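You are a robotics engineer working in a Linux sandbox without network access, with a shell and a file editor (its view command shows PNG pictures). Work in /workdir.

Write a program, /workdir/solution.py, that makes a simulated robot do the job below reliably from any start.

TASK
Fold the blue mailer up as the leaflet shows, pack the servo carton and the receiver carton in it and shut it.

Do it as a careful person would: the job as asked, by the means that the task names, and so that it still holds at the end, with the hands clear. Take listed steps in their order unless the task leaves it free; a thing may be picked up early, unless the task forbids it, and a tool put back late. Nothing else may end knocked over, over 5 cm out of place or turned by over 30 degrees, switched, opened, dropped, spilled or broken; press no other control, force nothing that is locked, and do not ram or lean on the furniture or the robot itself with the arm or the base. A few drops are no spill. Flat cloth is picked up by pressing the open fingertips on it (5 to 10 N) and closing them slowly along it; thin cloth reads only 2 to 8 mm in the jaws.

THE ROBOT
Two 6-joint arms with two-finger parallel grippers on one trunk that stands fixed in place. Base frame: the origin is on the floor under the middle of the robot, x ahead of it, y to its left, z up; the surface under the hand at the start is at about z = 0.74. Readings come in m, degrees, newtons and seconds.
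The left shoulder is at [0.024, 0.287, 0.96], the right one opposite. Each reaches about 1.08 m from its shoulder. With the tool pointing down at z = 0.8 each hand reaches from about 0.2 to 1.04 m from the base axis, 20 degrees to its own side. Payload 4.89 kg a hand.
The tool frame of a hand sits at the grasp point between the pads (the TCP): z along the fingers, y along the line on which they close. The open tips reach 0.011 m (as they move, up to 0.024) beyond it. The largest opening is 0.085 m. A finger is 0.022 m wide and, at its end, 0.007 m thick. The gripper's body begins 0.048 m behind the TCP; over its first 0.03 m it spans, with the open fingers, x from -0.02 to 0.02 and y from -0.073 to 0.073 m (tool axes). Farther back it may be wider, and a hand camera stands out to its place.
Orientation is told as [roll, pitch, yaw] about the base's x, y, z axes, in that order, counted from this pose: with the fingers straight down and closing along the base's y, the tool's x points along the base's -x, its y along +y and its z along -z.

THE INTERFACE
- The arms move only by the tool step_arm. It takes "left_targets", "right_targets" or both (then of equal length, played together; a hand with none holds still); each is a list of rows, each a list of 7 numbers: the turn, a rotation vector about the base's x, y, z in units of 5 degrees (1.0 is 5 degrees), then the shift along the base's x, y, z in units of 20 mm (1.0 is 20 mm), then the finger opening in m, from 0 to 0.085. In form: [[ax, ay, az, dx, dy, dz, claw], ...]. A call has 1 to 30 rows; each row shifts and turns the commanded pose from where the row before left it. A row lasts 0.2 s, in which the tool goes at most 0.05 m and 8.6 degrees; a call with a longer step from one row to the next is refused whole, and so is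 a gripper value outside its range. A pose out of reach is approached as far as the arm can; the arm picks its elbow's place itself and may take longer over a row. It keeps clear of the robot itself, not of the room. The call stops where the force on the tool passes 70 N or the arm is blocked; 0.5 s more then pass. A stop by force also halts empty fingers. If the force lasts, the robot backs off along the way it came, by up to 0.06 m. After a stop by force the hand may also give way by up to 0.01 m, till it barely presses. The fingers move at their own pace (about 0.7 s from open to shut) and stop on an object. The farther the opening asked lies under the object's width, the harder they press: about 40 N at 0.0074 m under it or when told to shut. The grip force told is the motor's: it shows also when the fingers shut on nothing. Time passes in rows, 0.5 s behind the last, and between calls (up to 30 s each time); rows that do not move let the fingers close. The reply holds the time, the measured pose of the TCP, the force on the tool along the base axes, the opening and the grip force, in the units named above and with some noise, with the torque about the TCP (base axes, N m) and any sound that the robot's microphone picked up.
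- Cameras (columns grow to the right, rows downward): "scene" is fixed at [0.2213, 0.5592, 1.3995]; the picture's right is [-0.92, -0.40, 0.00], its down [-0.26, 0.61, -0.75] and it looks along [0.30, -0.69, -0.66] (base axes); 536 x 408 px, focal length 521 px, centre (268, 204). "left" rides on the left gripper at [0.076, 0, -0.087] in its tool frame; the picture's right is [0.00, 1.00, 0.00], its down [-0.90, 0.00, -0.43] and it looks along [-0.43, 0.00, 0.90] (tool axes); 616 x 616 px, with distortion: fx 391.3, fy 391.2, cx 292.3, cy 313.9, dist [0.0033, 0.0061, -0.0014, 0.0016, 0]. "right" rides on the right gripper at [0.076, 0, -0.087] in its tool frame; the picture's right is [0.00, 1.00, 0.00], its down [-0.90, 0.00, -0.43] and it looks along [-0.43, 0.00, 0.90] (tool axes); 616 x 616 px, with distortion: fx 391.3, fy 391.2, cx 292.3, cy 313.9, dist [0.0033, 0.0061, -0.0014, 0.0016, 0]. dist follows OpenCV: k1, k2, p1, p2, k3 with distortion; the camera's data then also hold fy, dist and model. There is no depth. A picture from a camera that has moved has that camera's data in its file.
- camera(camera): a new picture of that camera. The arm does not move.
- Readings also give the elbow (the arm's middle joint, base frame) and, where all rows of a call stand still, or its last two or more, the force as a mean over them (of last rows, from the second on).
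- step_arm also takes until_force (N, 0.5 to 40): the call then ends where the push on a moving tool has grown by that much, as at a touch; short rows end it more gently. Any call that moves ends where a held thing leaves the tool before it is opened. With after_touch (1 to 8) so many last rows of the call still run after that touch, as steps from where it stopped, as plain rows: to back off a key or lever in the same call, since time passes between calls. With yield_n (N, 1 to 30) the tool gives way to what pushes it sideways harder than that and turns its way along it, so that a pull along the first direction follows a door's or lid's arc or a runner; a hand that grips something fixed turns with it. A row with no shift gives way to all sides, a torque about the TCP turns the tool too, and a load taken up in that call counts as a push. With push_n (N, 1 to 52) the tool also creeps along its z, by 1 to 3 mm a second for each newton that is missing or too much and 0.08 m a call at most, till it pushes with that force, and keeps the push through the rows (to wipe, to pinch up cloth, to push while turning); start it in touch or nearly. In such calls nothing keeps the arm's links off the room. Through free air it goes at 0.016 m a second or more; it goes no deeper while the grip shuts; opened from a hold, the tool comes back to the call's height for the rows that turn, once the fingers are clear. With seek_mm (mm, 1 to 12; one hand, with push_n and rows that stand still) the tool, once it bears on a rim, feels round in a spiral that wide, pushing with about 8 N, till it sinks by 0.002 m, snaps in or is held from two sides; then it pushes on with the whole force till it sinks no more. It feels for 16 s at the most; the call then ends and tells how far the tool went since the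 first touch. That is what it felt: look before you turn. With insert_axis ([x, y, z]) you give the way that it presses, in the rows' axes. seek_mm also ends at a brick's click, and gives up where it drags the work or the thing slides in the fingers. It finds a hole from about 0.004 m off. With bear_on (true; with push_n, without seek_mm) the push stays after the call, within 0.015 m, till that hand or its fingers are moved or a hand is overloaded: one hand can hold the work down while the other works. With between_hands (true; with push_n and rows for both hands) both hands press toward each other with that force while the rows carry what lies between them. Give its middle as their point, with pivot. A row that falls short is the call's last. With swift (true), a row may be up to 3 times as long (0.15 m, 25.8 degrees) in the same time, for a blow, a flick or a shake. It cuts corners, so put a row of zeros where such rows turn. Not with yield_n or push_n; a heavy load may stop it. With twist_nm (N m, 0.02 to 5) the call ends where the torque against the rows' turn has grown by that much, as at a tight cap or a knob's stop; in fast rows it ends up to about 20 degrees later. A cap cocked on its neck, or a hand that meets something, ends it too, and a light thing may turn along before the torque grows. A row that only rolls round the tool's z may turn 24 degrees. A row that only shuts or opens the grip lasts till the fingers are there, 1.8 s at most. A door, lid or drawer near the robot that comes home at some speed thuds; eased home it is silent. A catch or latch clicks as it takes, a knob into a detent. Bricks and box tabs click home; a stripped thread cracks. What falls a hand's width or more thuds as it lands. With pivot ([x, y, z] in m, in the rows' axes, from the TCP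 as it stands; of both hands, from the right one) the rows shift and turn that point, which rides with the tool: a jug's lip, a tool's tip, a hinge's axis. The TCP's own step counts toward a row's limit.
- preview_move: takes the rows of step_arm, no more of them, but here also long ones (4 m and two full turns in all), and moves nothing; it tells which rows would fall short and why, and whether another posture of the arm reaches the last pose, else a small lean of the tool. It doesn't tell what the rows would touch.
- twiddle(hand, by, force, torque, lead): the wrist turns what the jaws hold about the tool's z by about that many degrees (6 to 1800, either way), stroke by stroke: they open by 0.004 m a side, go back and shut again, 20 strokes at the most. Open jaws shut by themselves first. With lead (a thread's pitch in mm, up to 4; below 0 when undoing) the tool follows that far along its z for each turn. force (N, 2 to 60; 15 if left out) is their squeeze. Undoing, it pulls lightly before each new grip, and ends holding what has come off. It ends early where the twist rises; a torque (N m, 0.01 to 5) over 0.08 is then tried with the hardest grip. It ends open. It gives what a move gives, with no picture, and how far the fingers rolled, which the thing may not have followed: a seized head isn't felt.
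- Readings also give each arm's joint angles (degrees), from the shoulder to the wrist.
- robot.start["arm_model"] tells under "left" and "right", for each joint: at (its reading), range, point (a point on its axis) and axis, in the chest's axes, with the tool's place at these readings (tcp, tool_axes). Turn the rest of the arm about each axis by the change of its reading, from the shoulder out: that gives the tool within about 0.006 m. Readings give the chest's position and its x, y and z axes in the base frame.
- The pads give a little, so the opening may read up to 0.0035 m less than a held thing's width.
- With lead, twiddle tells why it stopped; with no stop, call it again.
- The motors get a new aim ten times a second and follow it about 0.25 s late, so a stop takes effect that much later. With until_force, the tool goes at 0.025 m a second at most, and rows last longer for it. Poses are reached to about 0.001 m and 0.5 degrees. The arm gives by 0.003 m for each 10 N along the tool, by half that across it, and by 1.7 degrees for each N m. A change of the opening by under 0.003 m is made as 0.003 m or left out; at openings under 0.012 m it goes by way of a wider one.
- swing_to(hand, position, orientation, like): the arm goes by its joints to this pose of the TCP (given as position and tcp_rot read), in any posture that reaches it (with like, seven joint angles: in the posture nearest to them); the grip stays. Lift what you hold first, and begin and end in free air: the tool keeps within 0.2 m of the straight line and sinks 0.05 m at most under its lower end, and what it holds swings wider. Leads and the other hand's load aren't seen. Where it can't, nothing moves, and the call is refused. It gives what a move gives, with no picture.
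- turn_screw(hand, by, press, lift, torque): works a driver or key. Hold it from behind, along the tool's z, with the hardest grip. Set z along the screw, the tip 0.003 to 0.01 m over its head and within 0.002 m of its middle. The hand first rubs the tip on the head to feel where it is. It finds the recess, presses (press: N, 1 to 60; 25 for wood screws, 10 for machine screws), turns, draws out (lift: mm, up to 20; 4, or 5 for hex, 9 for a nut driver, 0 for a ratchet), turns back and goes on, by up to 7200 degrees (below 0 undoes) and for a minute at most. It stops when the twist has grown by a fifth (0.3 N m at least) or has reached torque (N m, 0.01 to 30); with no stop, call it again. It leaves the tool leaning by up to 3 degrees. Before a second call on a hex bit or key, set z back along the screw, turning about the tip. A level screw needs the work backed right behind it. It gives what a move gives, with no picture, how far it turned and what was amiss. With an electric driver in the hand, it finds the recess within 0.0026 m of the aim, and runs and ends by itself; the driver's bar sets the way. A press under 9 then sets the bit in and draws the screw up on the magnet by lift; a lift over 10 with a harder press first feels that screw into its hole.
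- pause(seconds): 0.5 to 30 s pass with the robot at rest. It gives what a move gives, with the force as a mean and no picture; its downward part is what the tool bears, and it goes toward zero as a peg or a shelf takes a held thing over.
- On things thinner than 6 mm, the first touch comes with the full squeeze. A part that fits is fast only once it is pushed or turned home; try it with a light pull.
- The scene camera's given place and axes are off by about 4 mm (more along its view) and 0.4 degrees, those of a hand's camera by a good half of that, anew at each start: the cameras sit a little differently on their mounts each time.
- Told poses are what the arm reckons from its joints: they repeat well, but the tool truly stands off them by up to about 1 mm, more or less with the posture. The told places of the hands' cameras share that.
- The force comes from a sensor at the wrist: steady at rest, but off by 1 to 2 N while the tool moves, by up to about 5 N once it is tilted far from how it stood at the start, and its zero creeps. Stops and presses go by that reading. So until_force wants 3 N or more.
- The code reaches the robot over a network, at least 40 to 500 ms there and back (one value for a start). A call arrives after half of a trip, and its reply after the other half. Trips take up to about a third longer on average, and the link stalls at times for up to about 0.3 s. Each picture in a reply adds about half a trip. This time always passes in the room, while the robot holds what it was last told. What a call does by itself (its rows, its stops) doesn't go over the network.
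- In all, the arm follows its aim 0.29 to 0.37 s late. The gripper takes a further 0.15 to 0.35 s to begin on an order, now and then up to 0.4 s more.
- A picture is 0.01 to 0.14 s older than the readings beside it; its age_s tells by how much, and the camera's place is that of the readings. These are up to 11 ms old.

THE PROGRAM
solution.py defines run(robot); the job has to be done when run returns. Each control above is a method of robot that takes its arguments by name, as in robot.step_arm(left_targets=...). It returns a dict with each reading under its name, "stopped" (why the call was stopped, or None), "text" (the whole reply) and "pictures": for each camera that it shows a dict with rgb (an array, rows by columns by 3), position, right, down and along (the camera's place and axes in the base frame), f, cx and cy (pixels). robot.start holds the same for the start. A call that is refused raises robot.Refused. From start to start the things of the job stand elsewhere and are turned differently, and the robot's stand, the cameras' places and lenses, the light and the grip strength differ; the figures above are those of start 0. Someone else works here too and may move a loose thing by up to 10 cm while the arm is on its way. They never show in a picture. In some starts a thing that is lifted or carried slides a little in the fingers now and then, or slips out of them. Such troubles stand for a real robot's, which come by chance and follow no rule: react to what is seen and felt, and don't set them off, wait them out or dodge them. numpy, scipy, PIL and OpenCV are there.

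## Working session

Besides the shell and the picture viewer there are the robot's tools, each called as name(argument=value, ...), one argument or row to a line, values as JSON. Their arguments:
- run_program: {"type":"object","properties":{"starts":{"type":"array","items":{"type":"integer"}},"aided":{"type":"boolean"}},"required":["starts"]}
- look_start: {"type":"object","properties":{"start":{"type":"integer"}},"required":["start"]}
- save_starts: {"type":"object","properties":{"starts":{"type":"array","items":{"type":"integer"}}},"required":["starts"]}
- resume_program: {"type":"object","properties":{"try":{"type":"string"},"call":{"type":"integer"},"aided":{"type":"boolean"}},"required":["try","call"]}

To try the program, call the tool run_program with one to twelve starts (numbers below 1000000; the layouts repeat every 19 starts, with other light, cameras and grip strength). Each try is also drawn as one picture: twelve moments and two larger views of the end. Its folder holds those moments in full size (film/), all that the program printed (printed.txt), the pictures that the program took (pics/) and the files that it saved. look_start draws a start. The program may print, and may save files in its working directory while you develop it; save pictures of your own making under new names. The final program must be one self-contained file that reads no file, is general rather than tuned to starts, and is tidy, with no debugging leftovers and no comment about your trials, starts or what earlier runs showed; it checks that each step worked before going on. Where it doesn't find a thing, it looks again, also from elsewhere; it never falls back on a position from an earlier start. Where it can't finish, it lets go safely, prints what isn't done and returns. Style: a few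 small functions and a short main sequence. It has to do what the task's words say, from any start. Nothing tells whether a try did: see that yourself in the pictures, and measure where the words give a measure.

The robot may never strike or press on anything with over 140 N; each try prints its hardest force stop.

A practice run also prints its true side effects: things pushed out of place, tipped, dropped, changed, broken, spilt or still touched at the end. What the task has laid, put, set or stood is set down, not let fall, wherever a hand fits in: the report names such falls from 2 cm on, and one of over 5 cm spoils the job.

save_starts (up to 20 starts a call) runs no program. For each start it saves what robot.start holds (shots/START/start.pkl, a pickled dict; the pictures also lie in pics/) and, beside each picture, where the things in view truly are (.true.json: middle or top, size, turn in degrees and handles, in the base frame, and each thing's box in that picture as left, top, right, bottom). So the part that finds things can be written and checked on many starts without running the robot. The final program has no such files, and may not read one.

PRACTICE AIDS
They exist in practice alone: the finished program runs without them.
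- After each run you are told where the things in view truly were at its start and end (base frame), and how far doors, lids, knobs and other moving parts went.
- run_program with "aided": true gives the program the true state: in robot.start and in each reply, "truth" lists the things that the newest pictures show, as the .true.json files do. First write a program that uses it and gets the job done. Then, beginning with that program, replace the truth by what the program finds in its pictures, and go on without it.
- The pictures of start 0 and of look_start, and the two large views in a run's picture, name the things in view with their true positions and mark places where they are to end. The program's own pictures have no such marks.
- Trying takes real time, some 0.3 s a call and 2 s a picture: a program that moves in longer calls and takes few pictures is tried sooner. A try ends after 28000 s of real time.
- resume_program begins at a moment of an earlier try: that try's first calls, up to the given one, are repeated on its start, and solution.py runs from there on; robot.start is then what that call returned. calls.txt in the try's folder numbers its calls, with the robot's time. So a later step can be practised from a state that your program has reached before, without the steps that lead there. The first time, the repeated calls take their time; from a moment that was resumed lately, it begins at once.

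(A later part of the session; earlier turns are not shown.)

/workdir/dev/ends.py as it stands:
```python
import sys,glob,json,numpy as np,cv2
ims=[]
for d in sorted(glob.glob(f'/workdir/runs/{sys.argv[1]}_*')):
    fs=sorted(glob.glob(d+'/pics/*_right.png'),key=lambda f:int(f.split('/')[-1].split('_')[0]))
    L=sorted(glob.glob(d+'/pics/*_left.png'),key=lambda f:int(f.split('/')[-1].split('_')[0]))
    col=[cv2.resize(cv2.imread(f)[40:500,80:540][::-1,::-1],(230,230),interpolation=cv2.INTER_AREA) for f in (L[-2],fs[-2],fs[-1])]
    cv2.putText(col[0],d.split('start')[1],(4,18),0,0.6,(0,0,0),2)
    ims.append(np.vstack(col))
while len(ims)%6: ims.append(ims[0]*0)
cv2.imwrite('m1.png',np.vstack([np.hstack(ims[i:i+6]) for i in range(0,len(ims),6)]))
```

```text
truly, parts that move: blue mailer tuck flap turns from 90 (shut) to 0 (open) degrees: -0 at the start, -0.7 to 111.3 on the way, 88.4 at the end; blue mailer left lid wing turns from 90 (shut) to 0 (open) degrees: 0 at the start, 0 to 159.5 on the way, 92.7 at the end; blue mailer right inner wall turns from 90 (shut) to 0 (open) degrees: 0 at the start, 0 to 108.9 on the way, 89.2 at the end; blue mailer lid turns from 90 (shut) to 0 (open) degrees: -0 at the start, -4.9 to 91.2 on the way, 91.2 at the end; blue mailer right wall top turns from 90 (shut) to 0 (open) degrees: 0 at the start, 0 to 99.6 on the way, 90.1 at the end; blue mailer left back ear turns from 90 (shut) to 0 (open) degrees: 0 at the start, -61.3 to 150.7 on the way, 89.5 at the end; blue mailer right back ear turns from 90 (shut) to 0 (open) degrees: 0 at the start, -61.3 to 149.3 on the way, 89.5 at the end; blue mailer right outer wall turns from 90 (shut) to 0 (open) degrees: -0 at the start, -0 to 90.4 on the way, 89.6 at the end
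A step failed at 792 s: stopped in row 28 (left hand): the held thing left the tool; the commanded pose is now the measured one.
A step failed at 850 s: a finger met something beside the servo carton.
The mailer is folded, packed and shut.

start 95006: the program ran to its end; ended at 1075 s after 431 calls; force stops 0; side effects: none; picture: runs/078_start95006/film.png
truly, at the start (base frame, m): blue mailer middle [0.429, 0.05, 0.741], turned -94.0 degrees; servo carton middle [0.519, 0.378, 0.749], turned -176.0 degrees; blue mailer inside top [0.433, 0.05, 0.743], turned -94.0 degrees; receiver carton middle [0.582, -0.184, 0.748], turned 18.0 degrees; blue mailer right lid wing middle [0.596, -0.072, 0.741], turned to 0.0 degrees (shut 90.0, open 0.0); blue mailer left inner wall middle [0.443, 0.249, 0.741], turned to 0.0 degrees (shut 90.0, open 0.0); blue mailer right back ear middle [0.507, -0.076, 0.741], turned to 0.0 degrees (shut 90.0, open 0.0); blue mailer left wall top middle [0.441, 0.214, 0.741], turned to 0.0 degrees (shut 90.0, open 0.0); blue mailer left back ear middle [0.524, 0.164, 0.741], turned to 0.0 degrees (shut 90.0, open 0.0); blue mailer left outer wall middle [0.438, 0.18, 0.741], turned to -0.0 degrees (shut 90.0, open 0.0); blue mailer right inner wall middle [0.415, -0.149, 0.741], turned to 0.0 degrees (shut 90.0, open 0.0); blue mailer right wall top middle [0.418, -0.115, 0.741], turned to 0.0 degrees (shut 90.0, open 0.0); blue mailer left lid wing middle [0.611, 0.148, 0.741], turned to 0.0 degrees (shut 90.0, open 0.0); blue mailer right outer wall middle [0.42, -0.08, 0.741], turned to -0.0 degrees (shut 90.0, open 0.0); blue mailer tuck flap middle [0.686, 0.032, 0.741], turned to -0.0 degrees (shut 90.0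, open 0.0); blue mailer lid middle [0.603, 0.038, 0.741], turned to -0.0 degrees (shut 90.0, open 0.0)
truly, at the end (base frame, m): blue mailer middle [0.445, 0.005, 0.741], turned -88.0 degrees; blue mailer left wall top middle [0.442, 0.1, 0.805], turned to 90.3 degrees (shut 90.0, open 0.0); blue mailer right wall top middle [0.449, -0.09, 0.804], turned to 92.1 degrees (shut 90.0, open 0.0); blue mailer left outer wall middle [0.441, 0.103, 0.773], turned to 89.6 degrees (shut 90.0, open 0.0); blue mailer right outer wall middle [0.449, -0.094, 0.773], turned to 89.6 degrees (shut 90.0, open 0.0); blue mailer left inner wall middle [0.442, 0.096, 0.773], turned to 89.0 degrees (shut 90.0, open 0.0); blue mailer left lid wing middle [0.443, 0.09, 0.779], turned to 94.0 degrees (shut 90.0, open 0.0); blue mailer right inner wall middle [0.449, -0.086, 0.773], turned to 87.3 degrees (shut 90.0, open 0.0); blue mailer right lid wing middle [0.45, -0.081, 0.779], turned to 93.4 degrees (shut 90.0, open 0.0); blue mailer lid middle [0.446, 0.005, 0.802], turned to 91.2 degrees (shut 90.0, open 0.0); blue mailer front wall middle [0.388, 0.003, 0.773], turned to 89.2 degrees (shut 90.0, open 0.0); blue mailer tuck flap middle [0.391, 0.003, 0.772], turned to 88.4 degrees (shut 90.0, open 0.0); blue mailer back wall middle [0.501, 0.007, 0.773], turned to 91.2 degrees (shut 90.0, open 0.0); leaflet middle [0.82, 0.103, 0.873], turned -82.0 degrees
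truly, parts that move: blue mailer right lid wing turns from 90 (shut) to 0 (open) degrees: 0 at the start, 0 to 159.2 on the way, 93.4 at the end; blue mailer left inner wall turns from 90 (shut) to 0 (open) degrees: 0 at the start, 0 to 108.9 on the way, 89 at the end; blue mailer right back ear turns from 90 (shut) to 0 (open) degrees: 0 at the start, -54.9 to 150.4 on the way, 89.5 at the end; blue mailer left wall top turns from 90 (shut) to 0 (open) degrees: 0 at the start, 0 to 94.1 on the way, 90.3 at the end; blue mailer left back ear turns from 90 (shut) to 0 (open) degrees: 0 at the start, -54.9 to 150.9 on the way, 89.5 at the end; blue mailer left outer wall turns from 90 (shut) to 0 (open) degrees: -0 at the start, -0.2 to 90.4 on the way, 89.6 at the end; blue mailer right inner wall turns from 90 (shut) to 0 (open) degrees: 0 at the start, 0 to 108.8 on the way, 87.3 at the end; blue mailer right wall top turns from 90 (shut) to 0 (open) degrees: 0 at the start, 0 to 99.5 on the way, 92.1 at the end
The mailer is folded, packed and shut.

start 95008: the program ran to its end; ended at 954 s after 431 calls; force stops 0; side effects: none; picture: runs/078_start95008/film.png
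truly, at the start (base frame, m): blue mailer middle [0.493, -0.086, 0.741], turned -86.0 degrees; servo carton middle [0.538, 0.316, 0.749], turned -128.0 degrees; blue mailer inside top [0.497, -0.086, 0.743], turned -86.0 degrees; receiver carton middle [0.676, -0.319, 0.748], turned 12.0 degrees; blue mailer right lid wing middle [0.675, -0.184, 0.741], turned to 0.0 degrees (shut 90.0, open 0.0); blue mailer right back ear middle [0.588, -0.199, 0.741], turned to 0.0 degrees (shut 90.0, open 0.0); blue mailer right inner wall middle [0.507, -0.284, 0.741], turned to 0.0 degrees (shut 90.0, open 0.0); blue mailer right wall top middle [0.505, -0.25, 0.741], turned to 0.0 degrees (shut 90.0, open 0.0); blue mailer right outer wall middle [0.502, -0.216, 0.741], turned to -0.0 degrees (shut 90.0, open 0.0); leaflet middle [0.923, -0.154, 0.873], turned -88.0 degrees; blue mailer lid middle [0.667, -0.074, 0.741], turned to -0.0 degrees (shut 90.0, open 0.0); blue mailer tuck flap middle [0.75, -0.068, 0.741], turned to -0.0 degrees (shut 90.0, open 0.0); blue mailer back wall middle [0.581, -0.08, 0.741], turned to -0.0 degrees (shut 90.0, open 0.0); blue mailer left lid wing middle [0.66, 0.036, 0.741], turned to 0.0 degrees (shut 90.0, open 0.0); blue mailer left inner wall middle [0.479, 0.113, 0.741], turned to 0.0 degrees (shut 90.0, open 0.0); blue mailer left back ear middle [0.571, 0.04, 0.741], turned to 0.0 degrees (shut 90.0, open 0.0)
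truly, at the end (base frame, m): blue mailer middle [0.541, 0.004, 0.741], turned -89.0 degrees; blue mailer right wall top middle [0.544, -0.091, 0.804], turned to 91.9 degrees (shut 90.0, open 0.0); blue mailer left wall top middle [0.539, 0.099, 0.805], turned to 90.4 degrees (shut 90.0, open 0.0); blue mailer right outer wall middle [0.544, -0.094, 0.773], turned to 89.6 degrees (shut 90.0, open 0.0); blue mailer left outer wall middle [0.539, 0.103, 0.773], turned to 89.6 degrees (shut 90.0, open 0.0); blue mailer right inner wall middle [0.544, -0.087, 0.773], turned to 87.5 degrees (shut 90.0, open 0.0); blue mailer left lid wing middle [0.54, 0.09, 0.779], turned to 92.9 degrees (shut 90.0, open 0.0); blue mailer right lid wing middle [0.544, -0.081, 0.779], turned to 94.2 degrees (shut 90.0, open 0.0); blue mailer lid middle [0.541, 0.004, 0.802], turned to 91.2 degrees (shut 90.0, open 0.0); blue mailer front wall middle [0.484, 0.003, 0.773], turned to 89.2 degrees (shut 90.0, open 0.0); blue mailer tuck flap middle [0.487, 0.003, 0.772], turned to 88.4 degrees (shut 90.0, open 0.0); blue mailer back wall middle [0.597, 0.006, 0.773], turned to 91.2 degrees (shut 90.0, open 0.0); leaflet middle [0.923, -0.154, 0.873], turned -88.0 degrees
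truly, parts that move: blue mailer right lid wing turns from 90 (shut) to 0 (open) degrees: 0 at the start, 0 to 161.1 on the way, 94.2 at the end; blue mailer right back ear turns from 90 (shut) to 0 (open) degrees: 0 at the start, -58.2 to 149.9 on the way, 89.5 at the end; blue mailer right inner wall turns from 90 (shut) to 0 (open) degrees: 0 at the start, -0.1 to 110.6 on the way, 87.5 at the end; blue mailer right wall top turns from 90 (shut) to 0 (open) degrees: 0 at the start, 0 to 99.5 on the way, 91.9 at the end; blue mailer right outer wall turns from 90 (shut) to 0 (open) degrees: -0 at the start, -0 to 90.4 on the way, 89.6 at the end; blue mailer lid turns from 90 (shut) to 0 (open) degrees: -0 at the start, -5.6 to 91.2 on the way, 91.2 at the end; blue mailer tuck flap turns from 90 (shut) to 0 (open) degrees: -0 at the start, -0 to 112.5 on the way, 88.4 at the end; blue mailer back wall turns from 90 (shut) to 0 (open) degrees: -0 at the start, -0 to 156.6 on the way, 91.2 at the end
The mailer is folded, packed and shut.

start 95010: the program ran to its end; ended at 951 s after 433 calls; force stops 0; side effects: none; picture: runs/078_start95010/film.png
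truly, at the start (base frame, m): blue mailer middle [0.589, -0.011, 0.741], turned -63.0 degrees; servo carton middle [0.633, 0.248, 0.749], turned -27.0 degrees; blue mailer inside top [0.592, -0.01, 0.743], turned -63.0 degrees; receiver carton middle [0.526, -0.328, 0.748], turned -69.0 degrees; blue mailer left inner wall middle [0.498, 0.166, 0.741], turned to 0.0 degrees (shut 90.0, open 0.0); blue mailer left wall top middle [0.513, 0.135, 0.741], turned to 0.0 degrees (shut 90.0, open 0.0); blue mailer left back ear middle [0.611, 0.135, 0.741], turned to 0.0 degrees (shut 90.0, open 0.0); blue mailer left outer wall middle [0.529, 0.104, 0.741], turned to -0.0 degrees (shut 90.0, open 0.0); blue mailer left lid wing middle [0.694, 0.167, 0.741], turned to 0.0 degrees (shut 90.0, open 0.0); blue mailer left front ear middle [0.457, 0.056, 0.741], turned to -0.0 degrees (shut 90.0, open 0.0); blue mailer back wall middle [0.667, 0.029, 0.741], turned to -0.0 degrees (shut 90.0, open 0.0); blue mailer lid middle [0.744, 0.068, 0.741], turned to -0.0 degrees (shut 90.0, open 0.0); blue mailer right inner wall middle [0.68, -0.189, 0.741], turned to 0.0 degrees (shut 90.0, open 0.0); blue mailer front wall middle [0.511, -0.052, 0.741], turned to 0.0 degrees (shut 90.0, open 0.0); blue mailer right wall top middle [0.664, -0.158, 0.741], turned to 0.0 degrees (shut 90.0, open 0.0); blue mailer tuck flap middle [0.817, 0.106, 0.741], turned to -0.0 degrees (shut 90.0, open 0.0)
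truly, at the end (base frame, m): blue mailer middle [0.566, 0.005, 0.741], turned -87.0 degrees; blue mailer left wall top middle [0.561, 0.1, 0.805], turned to 90.3 degrees (shut 90.0, open 0.0); blue mailer right wall top middle [0.57, -0.091, 0.804], turned to 92.0 degrees (shut 90.0, open 0.0); blue mailer left outer wall middle [0.561, 0.103, 0.773], turned to 89.6 degrees (shut 90.0, open 0.0); blue mailer right outer wall middle [0.57, -0.094, 0.773], turned to 89.6 degrees (shut 90.0, open 0.0); blue mailer left inner wall middle [0.561, 0.096, 0.773], turned to 89.0 degrees (shut 90.0, open 0.0); blue mailer left lid wing middle [0.563, 0.09, 0.779], turned to 93.8 degrees (shut 90.0, open 0.0); blue mailer right inner wall middle [0.57, -0.087, 0.773], turned to 87.4 degrees (shut 90.0, open 0.0); blue mailer right lid wing middle [0.571, -0.08, 0.779], turned to 94.9 degrees (shut 90.0, open 0.0); blue mailer lid middle [0.566, 0.005, 0.802], turned to 91.2 degrees (shut 90.0, open 0.0); blue mailer front wall middle [0.509, 0.002, 0.773], turned to 89.2 degrees (shut 90.0, open 0.0); blue mailer tuck flap middle [0.512, 0.002, 0.772], turned to 88.4 degrees (shut 90.0, open 0.0); blue mailer back wall middle [0.622, 0.007, 0.773], turned to 91.2 degrees (shut 90.0, open 0.0)
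truly, parts that move: blue mailer left inner wall turns from 90 (shut) to 0 (open) degrees: 0 at the start, -0.3 to 109.8 on the way, 89 at the end; blue mailer left wall top turns from 90 (shut) to 0 (open) degrees: 0 at the start, 0 to 94.1 on the way, 90.3 at the end; blue mailer left back ear turns from 90 (shut) to 0 (open) degrees: 0 at the start, -53 to 151.4 on the way, 89.5 at the end; blue mailer left outer wall turns from 90 (shut) to 0 (open) degrees: -0 at the start, -0.2 to 90.6 on the way, 89.6 at the end; blue mailer left lid wing turns from 90 (shut) to 0 (open) degrees: 0 at the start, 0 to 163 on the way, 93.8 at the end; blue mailer left front ear turns from 90 (shut) to 0 (open) degrees: -0 at the start, -49.7 to 153.1 on the way, 89.5 at the end; blue mailer back wall turns from 90 (shut) to 0 (open) degrees: -0 at the start, -0 to 155.1 on the way, 91.2 at the end; blue mailer lid turns from 90 (shut) to 0 (open) degrees: -0 at the start, -6.1 to 91.2 on the way, 91.2 at the end
The mailer is folded, packed and shut.

start 95012: the program ran to its end; ended at 982 s after 434 calls; force stops 0; side effects: none; picture: runs/078_start95012/film.png
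truly, at the start (base frame, m): blue mailer middle [0.438, -0.043, 0.741], turned -65.0 degrees; servo carton middle [0.627, 0.241, 0.749], turned -18.0 degrees; blue mailer inside top [0.442, -0.042, 0.743], turned -65.0 degrees; receiver carton middle [0.425, -0.39, 0.748], turned -144.0 degrees; blue mailer left lid wing middle [0.55, 0.13, 0.741], turned to 0.0 degrees (shut 90.0, open 0.0); blue mailer right inner wall middle [0.521, -0.224, 0.741], turned to 0.0 degrees (shut 90.0, open 0.0); blue mailer left back ear middle [0.466, 0.102, 0.741], turned to 0.0 degrees (shut 90.0, open 0.0); blue mailer right wall top middle [0.507, -0.193, 0.741], turned to 0.0 degrees (shut 90.0, open 0.0); blue mailer left inner wall middle [0.354, 0.137, 0.741], turned to 0.0 degrees (shut 90.0, open 0.0); blue mailer left wall top middle [0.369, 0.106, 0.741], turned to 0.0 degrees (shut 90.0, open 0.0); blue mailer lid middle [0.596, 0.03, 0.741], turned to -0.0 degrees (shut 90.0, open 0.0); blue mailer right outer wall middle [0.492, -0.162, 0.741], turned to -0.0 degrees (shut 90.0, open 0.0); blue mailer left outer wall middle [0.383, 0.075, 0.741], turned to -0.0 degrees (shut 90.0, open 0.0); blue mailer right back ear middle [0.567, -0.116, 0.741], turned to 0.0 degrees (shut 90.0, open 0.0); blue mailer tuck flap middle [0.671, 0.064, 0.741], turned to -0.0 degrees (shut 90.0, open 0.0); blue mailer back wall middle [0.518, -0.007, 0.741], turned to -0.0 degrees (shut 90.0, open 0.0)
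truly, at the end (base frame, m): blue mailer left wall top middle [0.497, 0.096, 0.804], turned to 90.5 degrees (shut 90.0, open 0.0); blue mailer right wall top middle [0.506, -0.094, 0.804], turned to 92.6 degrees (shut 90.0, open 0.0); blue mailer left outer wall middle [0.497, 0.1, 0.773], turned to 89.6 degrees (shut 90.0, open 0.0); blue mailer right outer wall middle [0.506, -0.097, 0.773], turned to 89.6 degrees (shut 90.0, open 0.0); blue mailer left inner wall middle [0.497, 0.092, 0.773], turned to 88.8 degrees (shut 90.0, open 0.0); blue mailer right inner wall middle [0.505, -0.09, 0.773], turned to 86.8 degrees (shut 90.0, open 0.0); blue mailer left lid wing middle [0.498, 0.087, 0.779], turned to 93.7 degrees (shut 90.0, open 0.0); blue mailer right lid wing middle [0.506, -0.084, 0.779], turned to 93.5 degrees (shut 90.0, open 0.0); blue mailer lid middle [0.501, 0.001, 0.802], turned to 91.2 degrees (shut 90.0, open 0.0); blue mailer front wall middle [0.444, -0.001, 0.773], turned to 89.2 degrees (shut 90.0, open 0.0); blue mailer tuck flap middle [0.447, -0.001, 0.772], turned to 88.4 degrees (shut 90.0, open 0.0); blue mailer back wall middle [0.557, 0.004, 0.773], turned to 91.2 degrees (shut 90.0, open 0.0)
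truly, parts that move: blue mailer left lid wing turns from 90 (shut) to 0 (open) degrees: 0 at the start, 0 to 160.4 on the way, 93.7 at the end; blue mailer right inner wall turns from 90 (shut) to 0 (open) degrees: 0 at the start, 0 to 107.7 on the way, 86.8 at the end; blue mailer left back ear turns from 90 (shut) to 0 (open) degrees: 0 at the start, -54.9 to 148.1 on the way, 89.5 at the end; blue mailer right wall top turns from 90 (shut) to 0 (open) degrees: 0 at the start, 0 to 99.5 on the way, 92.6 at the end; blue mailer left inner wall turns from 90 (shut) to 0 (open) degrees: 0 at the start, 0 to 108.2 on the way, 88.8 at the end; blue mailer left wall top turns from 90 (shut) to 0 (open) degrees: 0 at the start, 0 to 94.1 on the way, 90.5 at the end; blue mailer lid turns from 90 (shut) to 0 (open) degrees: -0 at the start, -5.1 to 91.2 on the way, 91.2 at the end; blue mailer right outer wall turns from 90 (shut) to 0 (open) degrees: -0 at the start, -0 to 90.4 on the way, 89.6 at the end
The mailer is folded, packed and shut.

start 95014: the program ran to its end; ended at 1030 s after 448 calls; force stops 0; side effects: none; picture: runs/078_start95014/film.png
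truly, at the start (base frame, m): blue mailer middle [0.574, -0.104, 0.741], turned -73.0 degrees; servo carton middle [0.574, 0.344, 0.749], turned 89.0 degrees; blue mailer inside top [0.578, -0.103, 0.743], turned -73.0 degrees; receiver carton middle [0.77, -0.361, 0.748], turned -108.0 degrees; blue mailer left inner wall middle [0.518, 0.087, 0.741], turned to 0.0 degrees (shut 90.0, open 0.0); blue mailer left wall top middle [0.527, 0.054, 0.741], turned to 0.0 degrees (shut 90.0, open 0.0); blue mailer left back ear middle [0.623, 0.036, 0.741], turned to 0.0 degrees (shut 90.0, open 0.0); blue mailer left outer wall middle [0.537, 0.021, 0.741], turned to -0.0 degrees (shut 90.0, open 0.0); blue mailer right inner wall middle [0.631, -0.295, 0.741], turned to 0.0 degrees (shut 90.0, open 0.0); blue mailer right wall top middle [0.622, -0.262, 0.741], turned to 0.0 degrees (shut 90.0, open 0.0); blue mailer left lid wing middle [0.711, 0.052, 0.741], turned to 0.0 degrees (shut 90.0, open 0.0); blue mailer right outer wall middle [0.612, -0.228, 0.741], turned to -0.0 degrees (shut 90.0, open 0.0); blue mailer right front ear middle [0.526, -0.244, 0.741], turned to -0.0 degrees (shut 90.0, open 0.0); blue mailer left front ear middle [0.457, -0.014, 0.741], turned to -0.0 degrees (shut 90.0, open 0.0); blue mailer right back ear middle [0.692, -0.194, 0.741], turned to 0.0 degrees (shut 90.0, open 0.0); blue mailer back wall middle [0.659, -0.079, 0.741], turned to -0.0 degrees (shut 90.0, open 0.0)
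truly, at the end (base frame, m): blue mailer middle [0.567, 0.004, 0.741], turned -87.0 degrees; blue mailer left wall top middle [0.562, 0.099, 0.805], turned to 90.4 degrees (shut 90.0, open 0.0); blue mailer right wall top middle [0.572, -0.091, 0.804], turned to 91.8 degrees (shut 90.0, open 0.0); blue mailer left outer wall middle [0.562, 0.102, 0.773], turned to 89.6 degrees (shut 90.0, open 0.0); blue mailer right outer wall middle [0.573, -0.095, 0.773], turned to 89.6 degrees (shut 90.0, open 0.0); blue mailer right front ear middle [0.541, -0.093, 0.772], turned to 89.5 degrees (shut 90.0, open 0.0); blue mailer left lid wing middle [0.564, 0.089, 0.779], turned to 92.9 degrees (shut 90.0, open 0.0); blue mailer left inner wall middle [0.562, 0.095, 0.773], turned to 88.9 degrees (shut 90.0, open 0.0); blue mailer right inner wall middle [0.572, -0.088, 0.773], turned to 87.5 degrees (shut 90.0, open 0.0); blue mailer right lid wing middle [0.573, -0.082, 0.779], turned to 93.5 degrees (shut 90.0, open 0.0); blue mailer lid middle [0.568, 0.004, 0.802], turned to 91.2 degrees (shut 90.0, open 0.0); blue mailer front wall middle [0.51, 0.001, 0.773], turned to 89.2 degrees (shut 90.0, open 0.0); blue mailer tuck flap middle [0.513, 0.001, 0.772], turned to 88.4 degrees (shut 90.0, open 0.0); blue mailer back wall middle [0.623, 0.007, 0.773], turned to 91.2 degrees (shut 90.0, open 0.0)
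truly, parts that move: blue mailer left inner wall turns from 90 (shut) to 0 (open) degrees: 0 at the start, 0 to 109.1 on the way, 88.9 at the end; blue mailer left wall top turns from 90 (shut) to 0 (open) degrees: 0 at the start, 0 to 95 on the way, 90.4 at the end; blue mailer left back ear turns from 90 (shut) to 0 (open) degrees: 0 at the start, -62.7 to 149.4 on the way, 89.5 at the end; blue mailer left outer wall turns from 90 (shut) to 0 (open) degrees: -0 at the start, -0.2 to 90.4 on the way, 89.6 at the end; blue mailer right inner wall turns from 90 (shut) to 0 (open) degrees: 0 at the start, 0 to 108.4 on the way, 87.5 at the end; blue mailer right wall top turns from 90 (shut) to 0 (open) degrees: 0 at the start, 0 to 99.5 on the way, 91.8 at the end; blue mailer left lid wing turns from 90 (shut) to 0 (open) degrees: 0 at the start, 0 to 158.9 on the way, 92.9 at the end; blue mailer right outer wall turns from 90 (shut) to 0 (open) degrees: -0 at the start, -0 to 90.4 on the way, 89.6 at the end
A step failed at 120 s: stopped in row 8 (right hand): the held thing left the tool; the commanded pose is now the measured one.
The mailer is folded, packed and shut.

start 95016: the program ran to its end; ended at 1142 s after 449 calls; force stops 0; side effects: none; picture: runs/078_start95016/film.png
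truly, at the start (base frame, m): blue mailer middle [0.615, -0.09, 0.741], turned 32.0 degrees; servo carton middle [0.682, 0.241, 0.749], turned 25.0 degrees; blue mailer inside top [0.613, -0.087, 0.743], turned 32.0 degrees; receiver carton middle [0.557, -0.405, 0.748], turned 47.0 degrees; blue mailer tuck flap middle [0.48, 0.129, 0.741], turned to -0.0 degrees (shut 90.0, open 0.0); blue mailer right lid wing middle [0.617, 0.117, 0.741], turned to 0.0 degrees (shut 90.0, open 0.0); blue mailer lid middle [0.524, 0.058, 0.741], turned to -0.0 degrees (shut 90.0, open 0.0); blue mailer right back ear middle [0.672, 0.047, 0.741], turned to 0.0 degrees (shut 90.0, open 0.0); blue mailer back wall middle [0.569, -0.015, 0.741], turned to -0.0 degrees (shut 90.0, open 0.0); blue mailer left lid wing middle [0.43, 0.001, 0.741], turned to 0.0 degrees (shut 90.0, open 0.0); blue mailer left front ear middle [0.559, -0.227, 0.741], turned to -0.0 degrees (shut 90.0, open 0.0); blue mailer left back ear middle [0.468, -0.079, 0.741], turned to 0.0 degrees (shut 90.0, open 0.0); blue mailer right outer wall middle [0.726, -0.021, 0.741], turned to -0.0 degrees (shut 90.0, open 0.0); blue mailer right wall top middle [0.756, -0.003, 0.741], turned to 0.0 degrees (shut 90.0, open 0.0); blue mailer front wall middle [0.662, -0.165, 0.741], turned to 0.0 degrees (shut 90.0, open 0.0); blue mailer right inner wall middle [0.785, 0.015, 0.741], turned to 0.0 degrees (shut 90.0, open 0.0)
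truly, at the end (base frame, m): blue mailer middle [0.567, 0.004, 0.741], turned -88.0 degrees; blue mailer right wall top middle [0.571, -0.091, 0.804], turned to 91.7 degrees (shut 90.0, open 0.0); blue mailer left wall top middle [0.563, 0.099, 0.804], turned to 90.5 degrees (shut 90.0, open 0.0); blue mailer right outer wall middle [0.571, -0.094, 0.773], turned to 89.6 degrees (shut 90.0, open 0.0); blue mailer left outer wall middle [0.563, 0.103, 0.773], turned to 89.6 degrees (shut 90.0, open 0.0); blue mailer right inner wall middle [0.571, -0.087, 0.773], turned to 87.7 degrees (shut 90.0, open 0.0); blue mailer right lid wing middle [0.572, -0.081, 0.779], turned to 93.9 degrees (shut 90.0, open 0.0); blue mailer left inner wall middle [0.563, 0.096, 0.773], turned to 88.9 degrees (shut 90.0, open 0.0); blue mailer left lid wing middle [0.564, 0.089, 0.779], turned to 94.2 degrees (shut 90.0, open 0.0); blue mailer lid middle [0.568, 0.004, 0.802], turned to 91.2 degrees (shut 90.0, open 0.0); blue mailer front wall middle [0.51, 0.002, 0.773], turned to 89.2 degrees (shut 90.0, open 0.0); blue mailer tuck flap middle [0.513, 0.002, 0.772], turned to 88.4 degrees (shut 90.0, open 0.0); blue mailer back wall middle [0.623, 0.007, 0.773], turned to 91.2 degrees (shut 90.0, open 0.0)
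truly, parts that move: blue mailer tuck flap turns from 90 (shut) to 0 (open) degrees: -0 at the start, -0.2 to 111.5 on the way, 88.4 at the end; blue mailer right lid wing turns from 90 (shut) to 0 (open) degrees: 0 at the start, 0 to 160.2 on the way, 93.9 at the end; blue mailer lid turns from 90 (shut) to 0 (open) degrees: -0 at the start, -5.3 to 91.2 on the way, 91.2 at the end; blue mailer right back ear turns from 90 (shut) to 0 (open) degrees: 0 at the start, -50.1 to 149.5 on the way, 89.5 at the end; blue mailer back wall turns from 90 (shut) to 0 (open) degrees: -0 at the start, -0 to 154.2 on the way, 91.2 at the end; blue mailer left lid wing turns from 90 (shut) to 0 (open) degrees: 0 at the start, 0 to 161.7 on the way, 94.2 at the end; blue mailer left front ear turns from 90 (shut) to 0 (open) degrees: -0 at the start, -48.3 to 152.9 on the way, 89.5 at the end; blue mailer left back ear turns from 90 (shut) to 0 (open) degrees: 0 at the start, -50.1 to 148.8 on the way, 89.5 at the end
A step failed at 886 s: stopped in row 4 (right hand): the held thing left the tool; the commanded pose is now the measured one.
The mailer is folded, packed and shut.

start 95018: the program ran to its end; ended at 977 s after 441 calls; force stops 0; side effects: none; picture: runs/078_start95018/film.png
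truly, at the start (base frame, m): blue mailer middle [0.43, 0.074, 0.741], turned -62.0 degrees; servo carton middle [0.451, 0.346, 0.749], turned -46.0 degrees; blue mailer inside top [0.434, 0.076, 0.743], turned -62.0 degrees; receiver carton middle [0.467, -0.24, 0.748], turned -92.0 degrees; blue mailer left lid wing middle [0.534, 0.253, 0.741], turned to 0.0 degrees (shut 90.0, open 0.0); blue mailer left back ear middle [0.451, 0.22, 0.741], turned to 0.0 degrees (shut 90.0, open 0.0); blue mailer right inner wall middle [0.523, -0.103, 0.741], turned to 0.0 degrees (shut 90.0, open 0.0); blue mailer right wall top middle [0.507, -0.072, 0.741], turned to 0.0 degrees (shut 90.0, open 0.0); blue mailer tuck flap middle [0.658, 0.193, 0.741], turned to -0.0 degrees (shut 90.0, open 0.0); blue mailer right outer wall middle [0.491, -0.041, 0.741], turned to -0.0 degrees (shut 90.0, open 0.0); blue mailer left inner wall middle [0.337, 0.25, 0.741], turned to 0.0 degrees (shut 90.0, open 0.0); blue mailer lid middle [0.585, 0.155, 0.741], turned to -0.0 degrees (shut 90.0, open 0.0); blue mailer right back ear middle [0.563, 0.008, 0.741], turned to 0.0 degrees (shut 90.0, open 0.0); blue mailer left wall top middle [0.353, 0.22, 0.741], turned to 0.0 degrees (shut 90.0, open 0.0); blue mailer left outer wall middle [0.37, 0.189, 0.741], turned to -0.0 degrees (shut 90.0, open 0.0); blue mailer right front ear middle [0.409, -0.073, 0.741], turned to -0.0 degrees (shut 90.0, open 0.0)
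truly, at the end (base frame, m): blue mailer middle [0.494, 0.004, 0.741], turned -87.0 degrees; blue mailer left wall top middle [0.489, 0.099, 0.804], turned to 90.9 degrees (shut 90.0, open 0.0); blue mailer right wall top middle [0.498, -0.091, 0.804], turned to 91.9 degrees (shut 90.0, open 0.0); blue mailer left outer wall middle [0.489, 0.102, 0.773], turned to 89.6 degrees (shut 90.0, open 0.0); blue mailer right outer wall middle [0.498, -0.095, 0.773], turned to 89.6 degrees (shut 90.0, open 0.0); blue mailer left lid wing middle [0.491, 0.089, 0.779], turned to 94.3 degrees (shut 90.0, open 0.0); blue mailer right inner wall middle [0.498, -0.087, 0.773], turned to 87.5 degrees (shut 90.0, open 0.0); blue mailer right lid wing middle [0.498, -0.081, 0.779], turned to 93.9 degrees (shut 90.0, open 0.0); blue mailer lid middle [0.494, 0.004, 0.802], turned to 91.2 degrees (shut 90.0, open 0.0); blue mailer front wall middle [0.437, 0.001, 0.773], turned to 89.2 degrees (shut 90.0, open 0.0); blue mailer tuck flap middle [0.44, 0.001, 0.772], turned to 88.4 degrees (shut 90.0, open 0.0); blue mailer back wall middle [0.549, 0.006, 0.773], turned to 91.2 degrees (shut 90.0, open 0.0); leaflet middle [0.868, 0.101, 0.873], turned -86.0 degrees
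truly, parts that move: blue mailer left lid wing turns from 90 (shut) to 0 (open) degrees: 0 at the start, 0 to 161.9 on the way, 94.3 at the end; blue mailer left back ear turns from 90 (shut) to 0 (open) degrees: 0 at the start, -59.1 to 147.8 on the way, 89.5 at the end; blue mailer right inner wall turns from 90 (shut) to 0 (open) degrees: 0 at the start, 0 to 108.8 on the way, 87.5 at the end; blue mailer right wall top turns from 90 (shut) to 0 (open) degrees: 0 at the start, 0 to 99.5 on the way, 91.9 at the end; blue mailer tuck flap turns from 90 (shut) to 0 (open) degrees: -0 at the start, -0.4 to 113.4 on the way, 88.4 at the end; blue mailer right outer wall turns from 90 (shut) to 0 (open) degrees: -0 at the start, -0 to 90.4 on the way, 89.6 at the end; blue mailer left inner wall turns from 90 (shut) to 0 (open) degrees: 0 at the start, 0 to 107.5 on the way, 88.4 at the end; blue mailer lid turns from 90 (shut) to 0 (open) degrees: -0 at the start, -5.4 to 91.2 on the way, 91.2 at the end
The mailer is folded, packed and shut.
```

```bash
cd /workdir/dev; cmp main.py ../solution.py && echo same; python ends.py 078; ls /workdir | head -50
```

```text
same
__pycache__
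dev
pics
runs
shots
solution.py
start0
```

View /workdir/dev/m1.png

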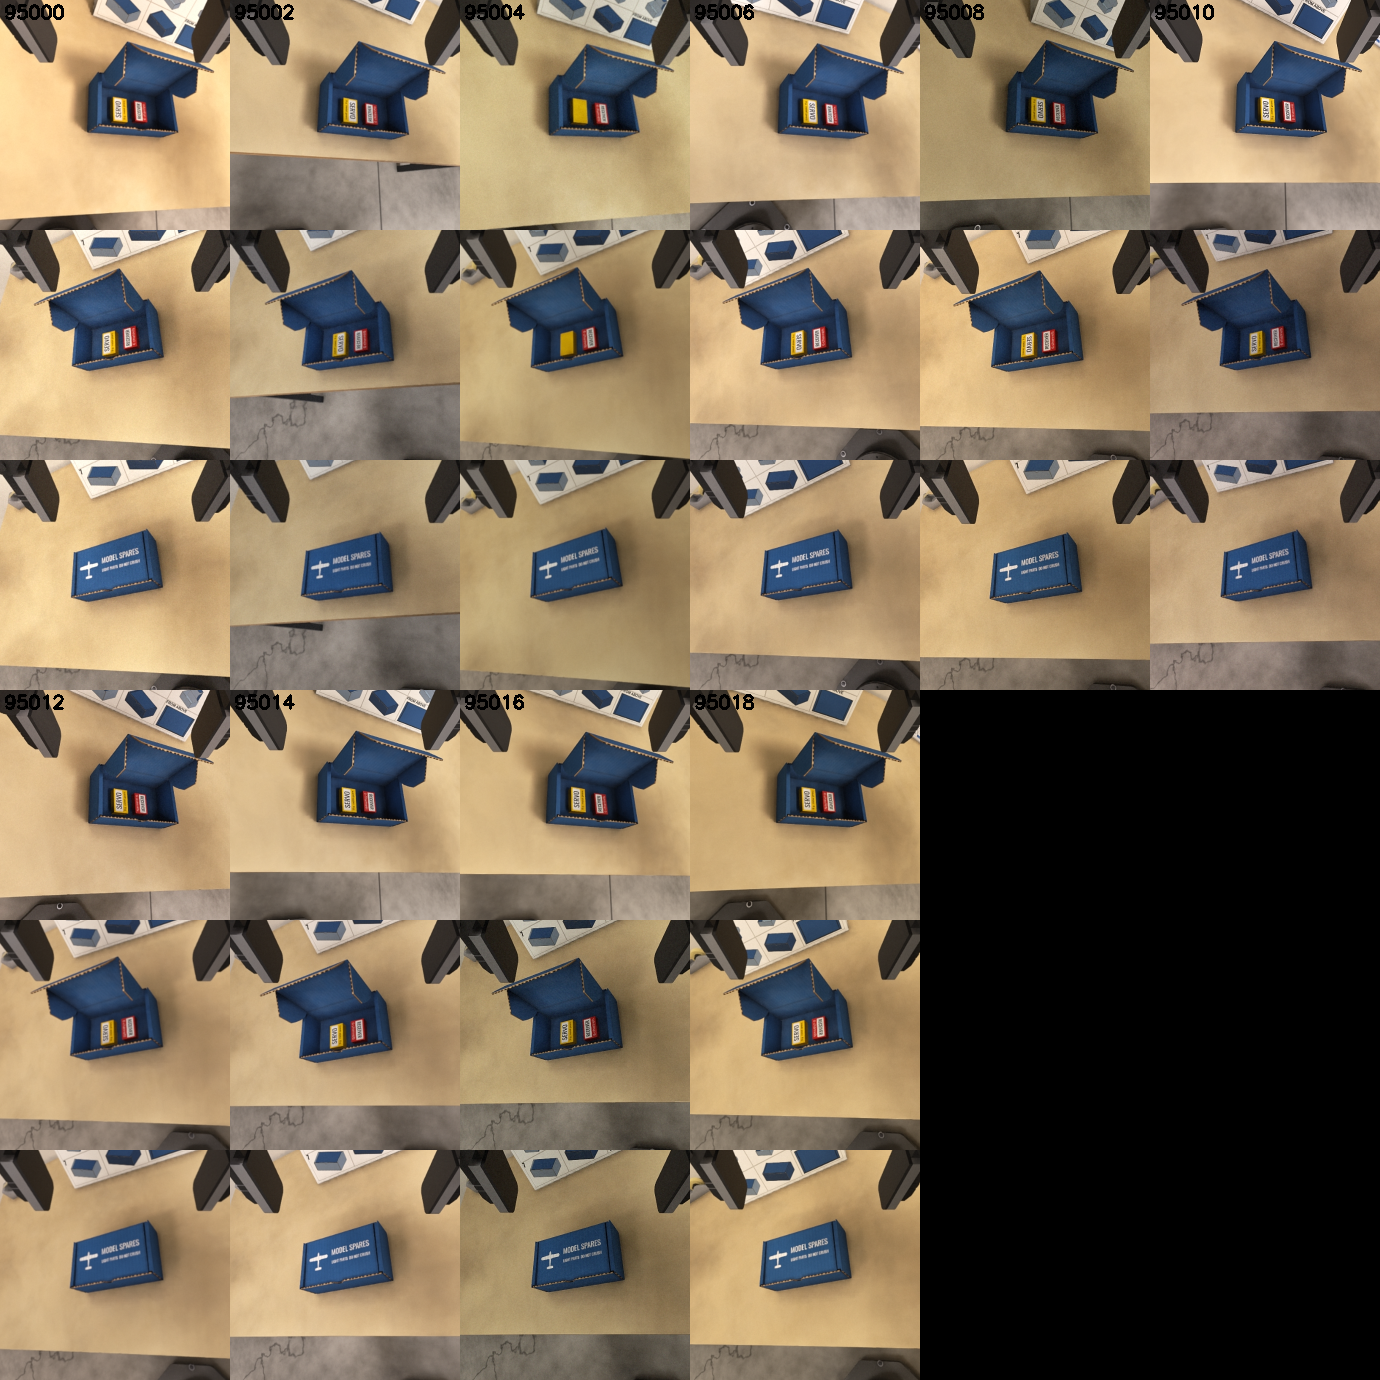

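```bash
cd /workdir; cat dev/ends.py; ls runs | tail -12; ls runs/078_start95004
```

```text
import sys,glob,json,numpy as np,cv2
ims=[]
for d in sorted(glob.glob(f'/workdir/runs/{sys.argv[1]}_*')):
    fs=sorted(glob.glob(d+'/pics/*_right.png'),key=lambda f:int(f.split('/')[-1].split('_')[0]))
    L=sorted(glob.glob(d+'/pics/*_left.png'),key=lambda f:int(f.split('/')[-1].split('_')[0]))
    col=[cv2.resize(cv2.imread(f)[40:500,80:540][::-1,::-1],(230,230),interpolation=cv2.INTER_AREA) for f in (L[-2],fs[-2],fs[-1])]
    cv2.putText(col[0],d.split('start')[1],(4,18),0,0.6,(0,0,0),2)
    ims.append(np.vstack(col))
while len(ims)%6: ims.append(ims[0]*0)
cv2.imwrite('m1.png',np.vstack([np.hstack(ims[i:i+6]) for i in range(0,len(ims),6)]))
076_start76008
077_start76008
078_start95000
078_start95002
078_start95004
078_start95006
078_start95008
078_start95010
078_start95012
078_start95014
078_start95016
078_start95018
calls.txt
film
film.png
pics
printed.txt
solution.py
```

run_program(
  starts=[95001,95003,95005,95007,95009,95011,95013,95015,95017,95019],
)

```text
start 95001: the program ran to its end; ended at 1087 s after 489 calls; force stops 1, the hardest at 70 N; side effects: none; picture: runs/079_start95001/film.png
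truly, at the start (base frame, m): blue mailer middle [0.58, -0.047, 0.741], turned -93.0 degrees; servo carton middle [0.626, 0.366, 0.749], turned -173.0 degrees; blue mailer inside top [0.584, -0.047, 0.743], turned -93.0 degrees; receiver carton middle [0.716, -0.247, 0.748], turned 23.0 degrees; blue mailer left inner wall middle [0.592, 0.152, 0.741], turned to 0.0 degrees (shut 90.0, open 0.0); blue mailer left wall top middle [0.59, 0.118, 0.741], turned to 0.0 degrees (shut 90.0, open 0.0); blue mailer left front ear middle [0.501, 0.078, 0.741], turned to -0.0 degrees (shut 90.0, open 0.0); blue mailer left outer wall middle [0.588, 0.083, 0.741], turned to -0.0 degrees (shut 90.0, open 0.0); blue mailer right inner wall middle [0.568, -0.245, 0.741], turned to 0.0 degrees (shut 90.0, open 0.0); blue mailer right wall top middle [0.57, -0.211, 0.741], turned to 0.0 degrees (shut 90.0, open 0.0); blue mailer right outer wall middle [0.572, -0.176, 0.741], turned to -0.0 degrees (shut 90.0, open 0.0); blue mailer left back ear middle [0.674, 0.068, 0.741], turned to 0.0 degrees (shut 90.0, open 0.0); blue mailer right front ear middle [0.487, -0.161, 0.741], turned to -0.0 degrees (shut 90.0, open 0.0); blue mailer right back ear middle [0.66, -0.172, 0.741], turned to 0.0 degrees (shut 90.0, open 0.0); blue mailer front wall middle [0.493, -0.041, 0.741], turned to 0.0 degrees (shut 90.0, open 0.0); blue mailer right lid wing middle [0.748, -0.167, 0.741], turned to 0.0 degrees (shut 90.0, open 0.0)
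truly, at the end (base frame, m): blue mailer middle [0.569, -0.002, 0.741], turned -88.0 degrees; blue mailer left wall top middle [0.565, 0.094, 0.805], turned to 90.3 degrees (shut 90.0, open 0.0); blue mailer right wall top middle [0.573, -0.097, 0.804], turned to 92.0 degrees (shut 90.0, open 0.0); blue mailer left outer wall middle [0.565, 0.097, 0.773], turned to 89.6 degrees (shut 90.0, open 0.0); blue mailer right outer wall middle [0.573, -0.1, 0.773], turned to 89.6 degrees (shut 90.0, open 0.0); blue mailer left lid wing middle [0.567, 0.085, 0.779], turned to 92.2 degrees (shut 90.0, open 0.0); blue mailer right inner wall middle [0.573, -0.093, 0.773], turned to 87.3 degrees (shut 90.0, open 0.0); blue mailer right lid wing middle [0.573, -0.087, 0.779], turned to 94.1 degrees (shut 90.0, open 0.0); blue mailer lid middle [0.569, -0.001, 0.802], turned to 91.2 degrees (shut 90.0, open 0.0); blue mailer front wall middle [0.512, -0.004, 0.773], turned to 89.2 degrees (shut 90.0, open 0.0); blue mailer tuck flap middle [0.515, -0.004, 0.772], turned to 88.4 degrees (shut 90.0, open 0.0); blue mailer back wall middle [0.625, 0.001, 0.773], turned to 91.2 degrees (shut 90.0, open 0.0)
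truly, parts that move: blue mailer left inner wall turns from 90 (shut) to 0 (open) degrees: 0 at the start, 0 to 108.9 on the way, 89.1 at the end; blue mailer left wall top turns from 90 (shut) to 0 (open) degrees: 0 at the start, 0 to 94.1 on the way, 90.3 at the end; blue mailer left front ear turns from 90 (shut) to 0 (open) degrees: -0 at the start, -40.6 to 153 on the way, 89.5 at the end; blue mailer left outer wall turns from 90 (shut) to 0 (open) degrees: -0 at the start, -0.2 to 90.5 on the way, 89.6 at the end; blue mailer right inner wall turns from 90 (shut) to 0 (open) degrees: 0 at the start, -0.1 to 109.6 on the way, 87.3 at the end; blue mailer right wall top turns from 90 (shut) to 0 (open) degrees: 0 at the start, -0.1 to 99.5 on the way, 92 at the end; blue mailer right outer wall turns from 90 (shut) to 0 (open) degrees: -0 at the start, -0 to 90.4 on the way, 89.6 at the end; blue mailer left back ear turns from 90 (shut) to 0 (open) degrees: 0 at the start, -59 to 148.6 on the way, 89.5 at the end
A step failed at 188 s: the front wall is not in the fingers.
A step failed at 238 s: the result does not look as it should.
A step failed at 859 s: stopped in row 12 (right hand): the held thing left the tool; the commanded pose is now the measured one.
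The mailer is folded, packed and shut.

start 95003: the program ran to its end; ended at 963 s after 429 calls; force stops 0; side effects: none; picture: runs/079_start95003/film.png
truly, at the start (base frame, m): blue mailer middle [0.494, 0.077, 0.741], turned 134.0 degrees; servo carton middle [0.555, 0.32, 0.749], turned 166.0 degrees; blue mailer inside top [0.491, 0.074, 0.743], turned 134.0 degrees; receiver carton middle [0.386, -0.308, 0.748], turned -56.0 degrees; blue mailer right front ear middle [0.474, 0.223, 0.741], turned to -0.0 degrees (shut 90.0, open 0.0); blue mailer front wall middle [0.557, 0.138, 0.741], turned to 0.0 degrees (shut 90.0, open 0.0); blue mailer right outer wall middle [0.404, 0.171, 0.741], turned to -0.0 degrees (shut 90.0, open 0.0); blue mailer right wall top middle [0.38, 0.196, 0.741], turned to 0.0 degrees (shut 90.0, open 0.0); blue mailer left inner wall middle [0.631, -0.067, 0.741], turned to 0.0 degrees (shut 90.0, open 0.0); blue mailer right inner wall middle [0.356, 0.221, 0.741], turned to 0.0 degrees (shut 90.0, open 0.0); blue mailer left wall top middle [0.608, -0.042, 0.741], turned to 0.0 degrees (shut 90.0, open 0.0); blue mailer left back ear middle [0.514, -0.07, 0.741], turned to 0.0 degrees (shut 90.0, open 0.0); blue mailer left lid wing middle [0.444, -0.124, 0.741], turned to 0.0 degrees (shut 90.0, open 0.0); blue mailer left outer wall middle [0.584, -0.017, 0.741], turned to -0.0 degrees (shut 90.0, open 0.0); blue mailer right back ear middle [0.348, 0.104, 0.741], turned to 0.0 degrees (shut 90.0, open 0.0); leaflet middle [0.885, -0.039, 0.873], turned -98.0 degrees
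truly, at the end (base frame, m): blue mailer middle [0.489, 0.004, 0.741], turned -87.0 degrees; blue mailer left wall top middle [0.484, 0.099, 0.804], turned to 90.8 degrees (shut 90.0, open 0.0); blue mailer right wall top middle [0.493, -0.091, 0.804], turned to 92.5 degrees (shut 90.0, open 0.0); blue mailer left outer wall middle [0.484, 0.102, 0.773], turned to 89.6 degrees (shut 90.0, open 0.0); blue mailer right outer wall middle [0.493, -0.094, 0.773], turned to 89.6 degrees (shut 90.0, open 0.0); blue mailer left lid wing middle [0.485, 0.09, 0.779], turned to 92.7 degrees (shut 90.0, open 0.0); blue mailer left inner wall middle [0.484, 0.095, 0.773], turned to 88.6 degrees (shut 90.0, open 0.0); blue mailer right inner wall middle [0.493, -0.087, 0.773], turned to 86.9 degrees (shut 90.0, open 0.0); blue mailer right lid wing middle [0.494, -0.081, 0.779], turned to 94.4 degrees (shut 90.0, open 0.0); blue mailer lid middle [0.489, 0.004, 0.802], turned to 91.2 degrees (shut 90.0, open 0.0); blue mailer front wall middle [0.432, 0.001, 0.773], turned to 89.2 degrees (shut 90.0, open 0.0); blue mailer tuck flap middle [0.435, 0.001, 0.772], turned to 88.4 degrees (shut 90.0, open 0.0); blue mailer back wall middle [0.544, 0.007, 0.773], turned to 91.2 degrees (shut 90.0, open 0.0)
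truly, parts that move: blue mailer right front ear turns from 90 (shut) to 0 (open) degrees: -0 at the start, -48.2 to 152.7 on the way, 89.5 at the end; blue mailer front wall turns from 90 (shut) to 0 (open) degrees: 0 at the start, 0 to 153.7 on the way, 89.2 at the end; blue mailer right outer wall turns from 90 (shut) to 0 (open) degrees: -0 at the start, -0 to 90.4 on the way, 89.6 at the end; blue mailer right wall top turns from 90 (shut) to 0 (open) degrees: 0 at the start, 0 to 99.3 on the way, 92.5 at the end; blue mailer left inner wall turns from 90 (shut) to 0 (open) degrees: 0 at the start, 0 to 109.4 on the way, 88.6 at the end; blue mailer right inner wall turns from 90 (shut) to 0 (open) degrees: 0 at the start, 0 to 109.2 on the way, 86.9 at the end; blue mailer left wall top turns from 90 (shut) to 0 (open) degrees: 0 at the start, 0 to 94.1 on the way, 90.8 at the end; blue mailer left back ear turns from 90 (shut) to 0 (open) degrees: 0 at the start, -61.6 to 149.2 on the way, 89.5 at the end
The mailer is folded, packed and shut.

start 95005: the program ran to its end; ended at 1086 s after 427 calls; force stops 0; side effects: none; picture: runs/079_start95005/film.png
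truly, at the start (base frame, m): blue mailer middle [0.545, 0.032, 0.741], turned -60.0 degrees; servo carton middle [0.527, 0.381, 0.749], turned 146.0 degrees; blue mailer inside top [0.548, 0.034, 0.743], turned -60.0 degrees; receiver carton middle [0.594, -0.25, 0.748], turned 25.0 degrees; blue mailer right inner wall middle [0.646, -0.14, 0.741], turned to 0.0 degrees (shut 90.0, open 0.0); blue mailer right wall top middle [0.628, -0.11, 0.741], turned to 0.0 degrees (shut 90.0, open 0.0); blue mailer left back ear middle [0.559, 0.179, 0.741], turned to 0.0 degrees (shut 90.0, open 0.0); blue mailer left inner wall middle [0.444, 0.204, 0.741], turned to 0.0 degrees (shut 90.0, open 0.0); blue mailer left wall top middle [0.461, 0.174, 0.741], turned to 0.0 degrees (shut 90.0, open 0.0); blue mailer right outer wall middle [0.611, -0.08, 0.741], turned to -0.0 degrees (shut 90.0, open 0.0); blue mailer left outer wall middle [0.479, 0.144, 0.741], turned to -0.0 degrees (shut 90.0, open 0.0); blue mailer right front ear middle [0.531, -0.115, 0.741], turned to -0.0 degrees (shut 90.0, open 0.0); blue mailer left lid wing middle [0.64, 0.216, 0.741], turned to 0.0 degrees (shut 90.0, open 0.0); blue mailer right back ear middle [0.68, -0.027, 0.741], turned to 0.0 degrees (shut 90.0, open 0.0); blue mailer left front ear middle [0.409, 0.092, 0.741], turned to -0.0 degrees (shut 90.0, open 0.0); blue mailer back wall middle [0.621, 0.077, 0.741], turned to -0.0 degrees (shut 90.0, open 0.0)
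truly, at the end (base frame, m): blue mailer middle [0.57, 0.004, 0.741], turned -88.0 degrees; blue mailer right wall top middle [0.574, -0.091, 0.804], turned to 91.7 degrees (shut 90.0, open 0.0); blue mailer left wall top middle [0.567, 0.099, 0.805], turned to 90.4 degrees (shut 90.0, open 0.0); blue mailer right outer wall middle [0.574, -0.094, 0.773], turned to 89.6 degrees (shut 90.0, open 0.0); blue mailer left outer wall middle [0.567, 0.103, 0.773], turned to 89.6 degrees (shut 90.0, open 0.0); blue mailer right inner wall middle [0.574, -0.087, 0.773], turned to 87.6 degrees (shut 90.0, open 0.0); blue mailer right lid wing middle [0.575, -0.081, 0.779], turned to 93.4 degrees (shut 90.0, open 0.0); blue mailer left lid wing middle [0.568, 0.09, 0.779], turned to 93.8 degrees (shut 90.0, open 0.0); blue mailer lid middle [0.571, 0.004, 0.802], turned to 91.2 degrees (shut 90.0, open 0.0); blue mailer front wall middle [0.513, 0.002, 0.773], turned to 89.2 degrees (shut 90.0, open 0.0); blue mailer tuck flap middle [0.516, 0.002, 0.772], turned to 88.4 degrees (shut 90.0, open 0.0); blue mailer back wall middle [0.626, 0.006, 0.773], turned to 91.2 degrees (shut 90.0, open 0.0)
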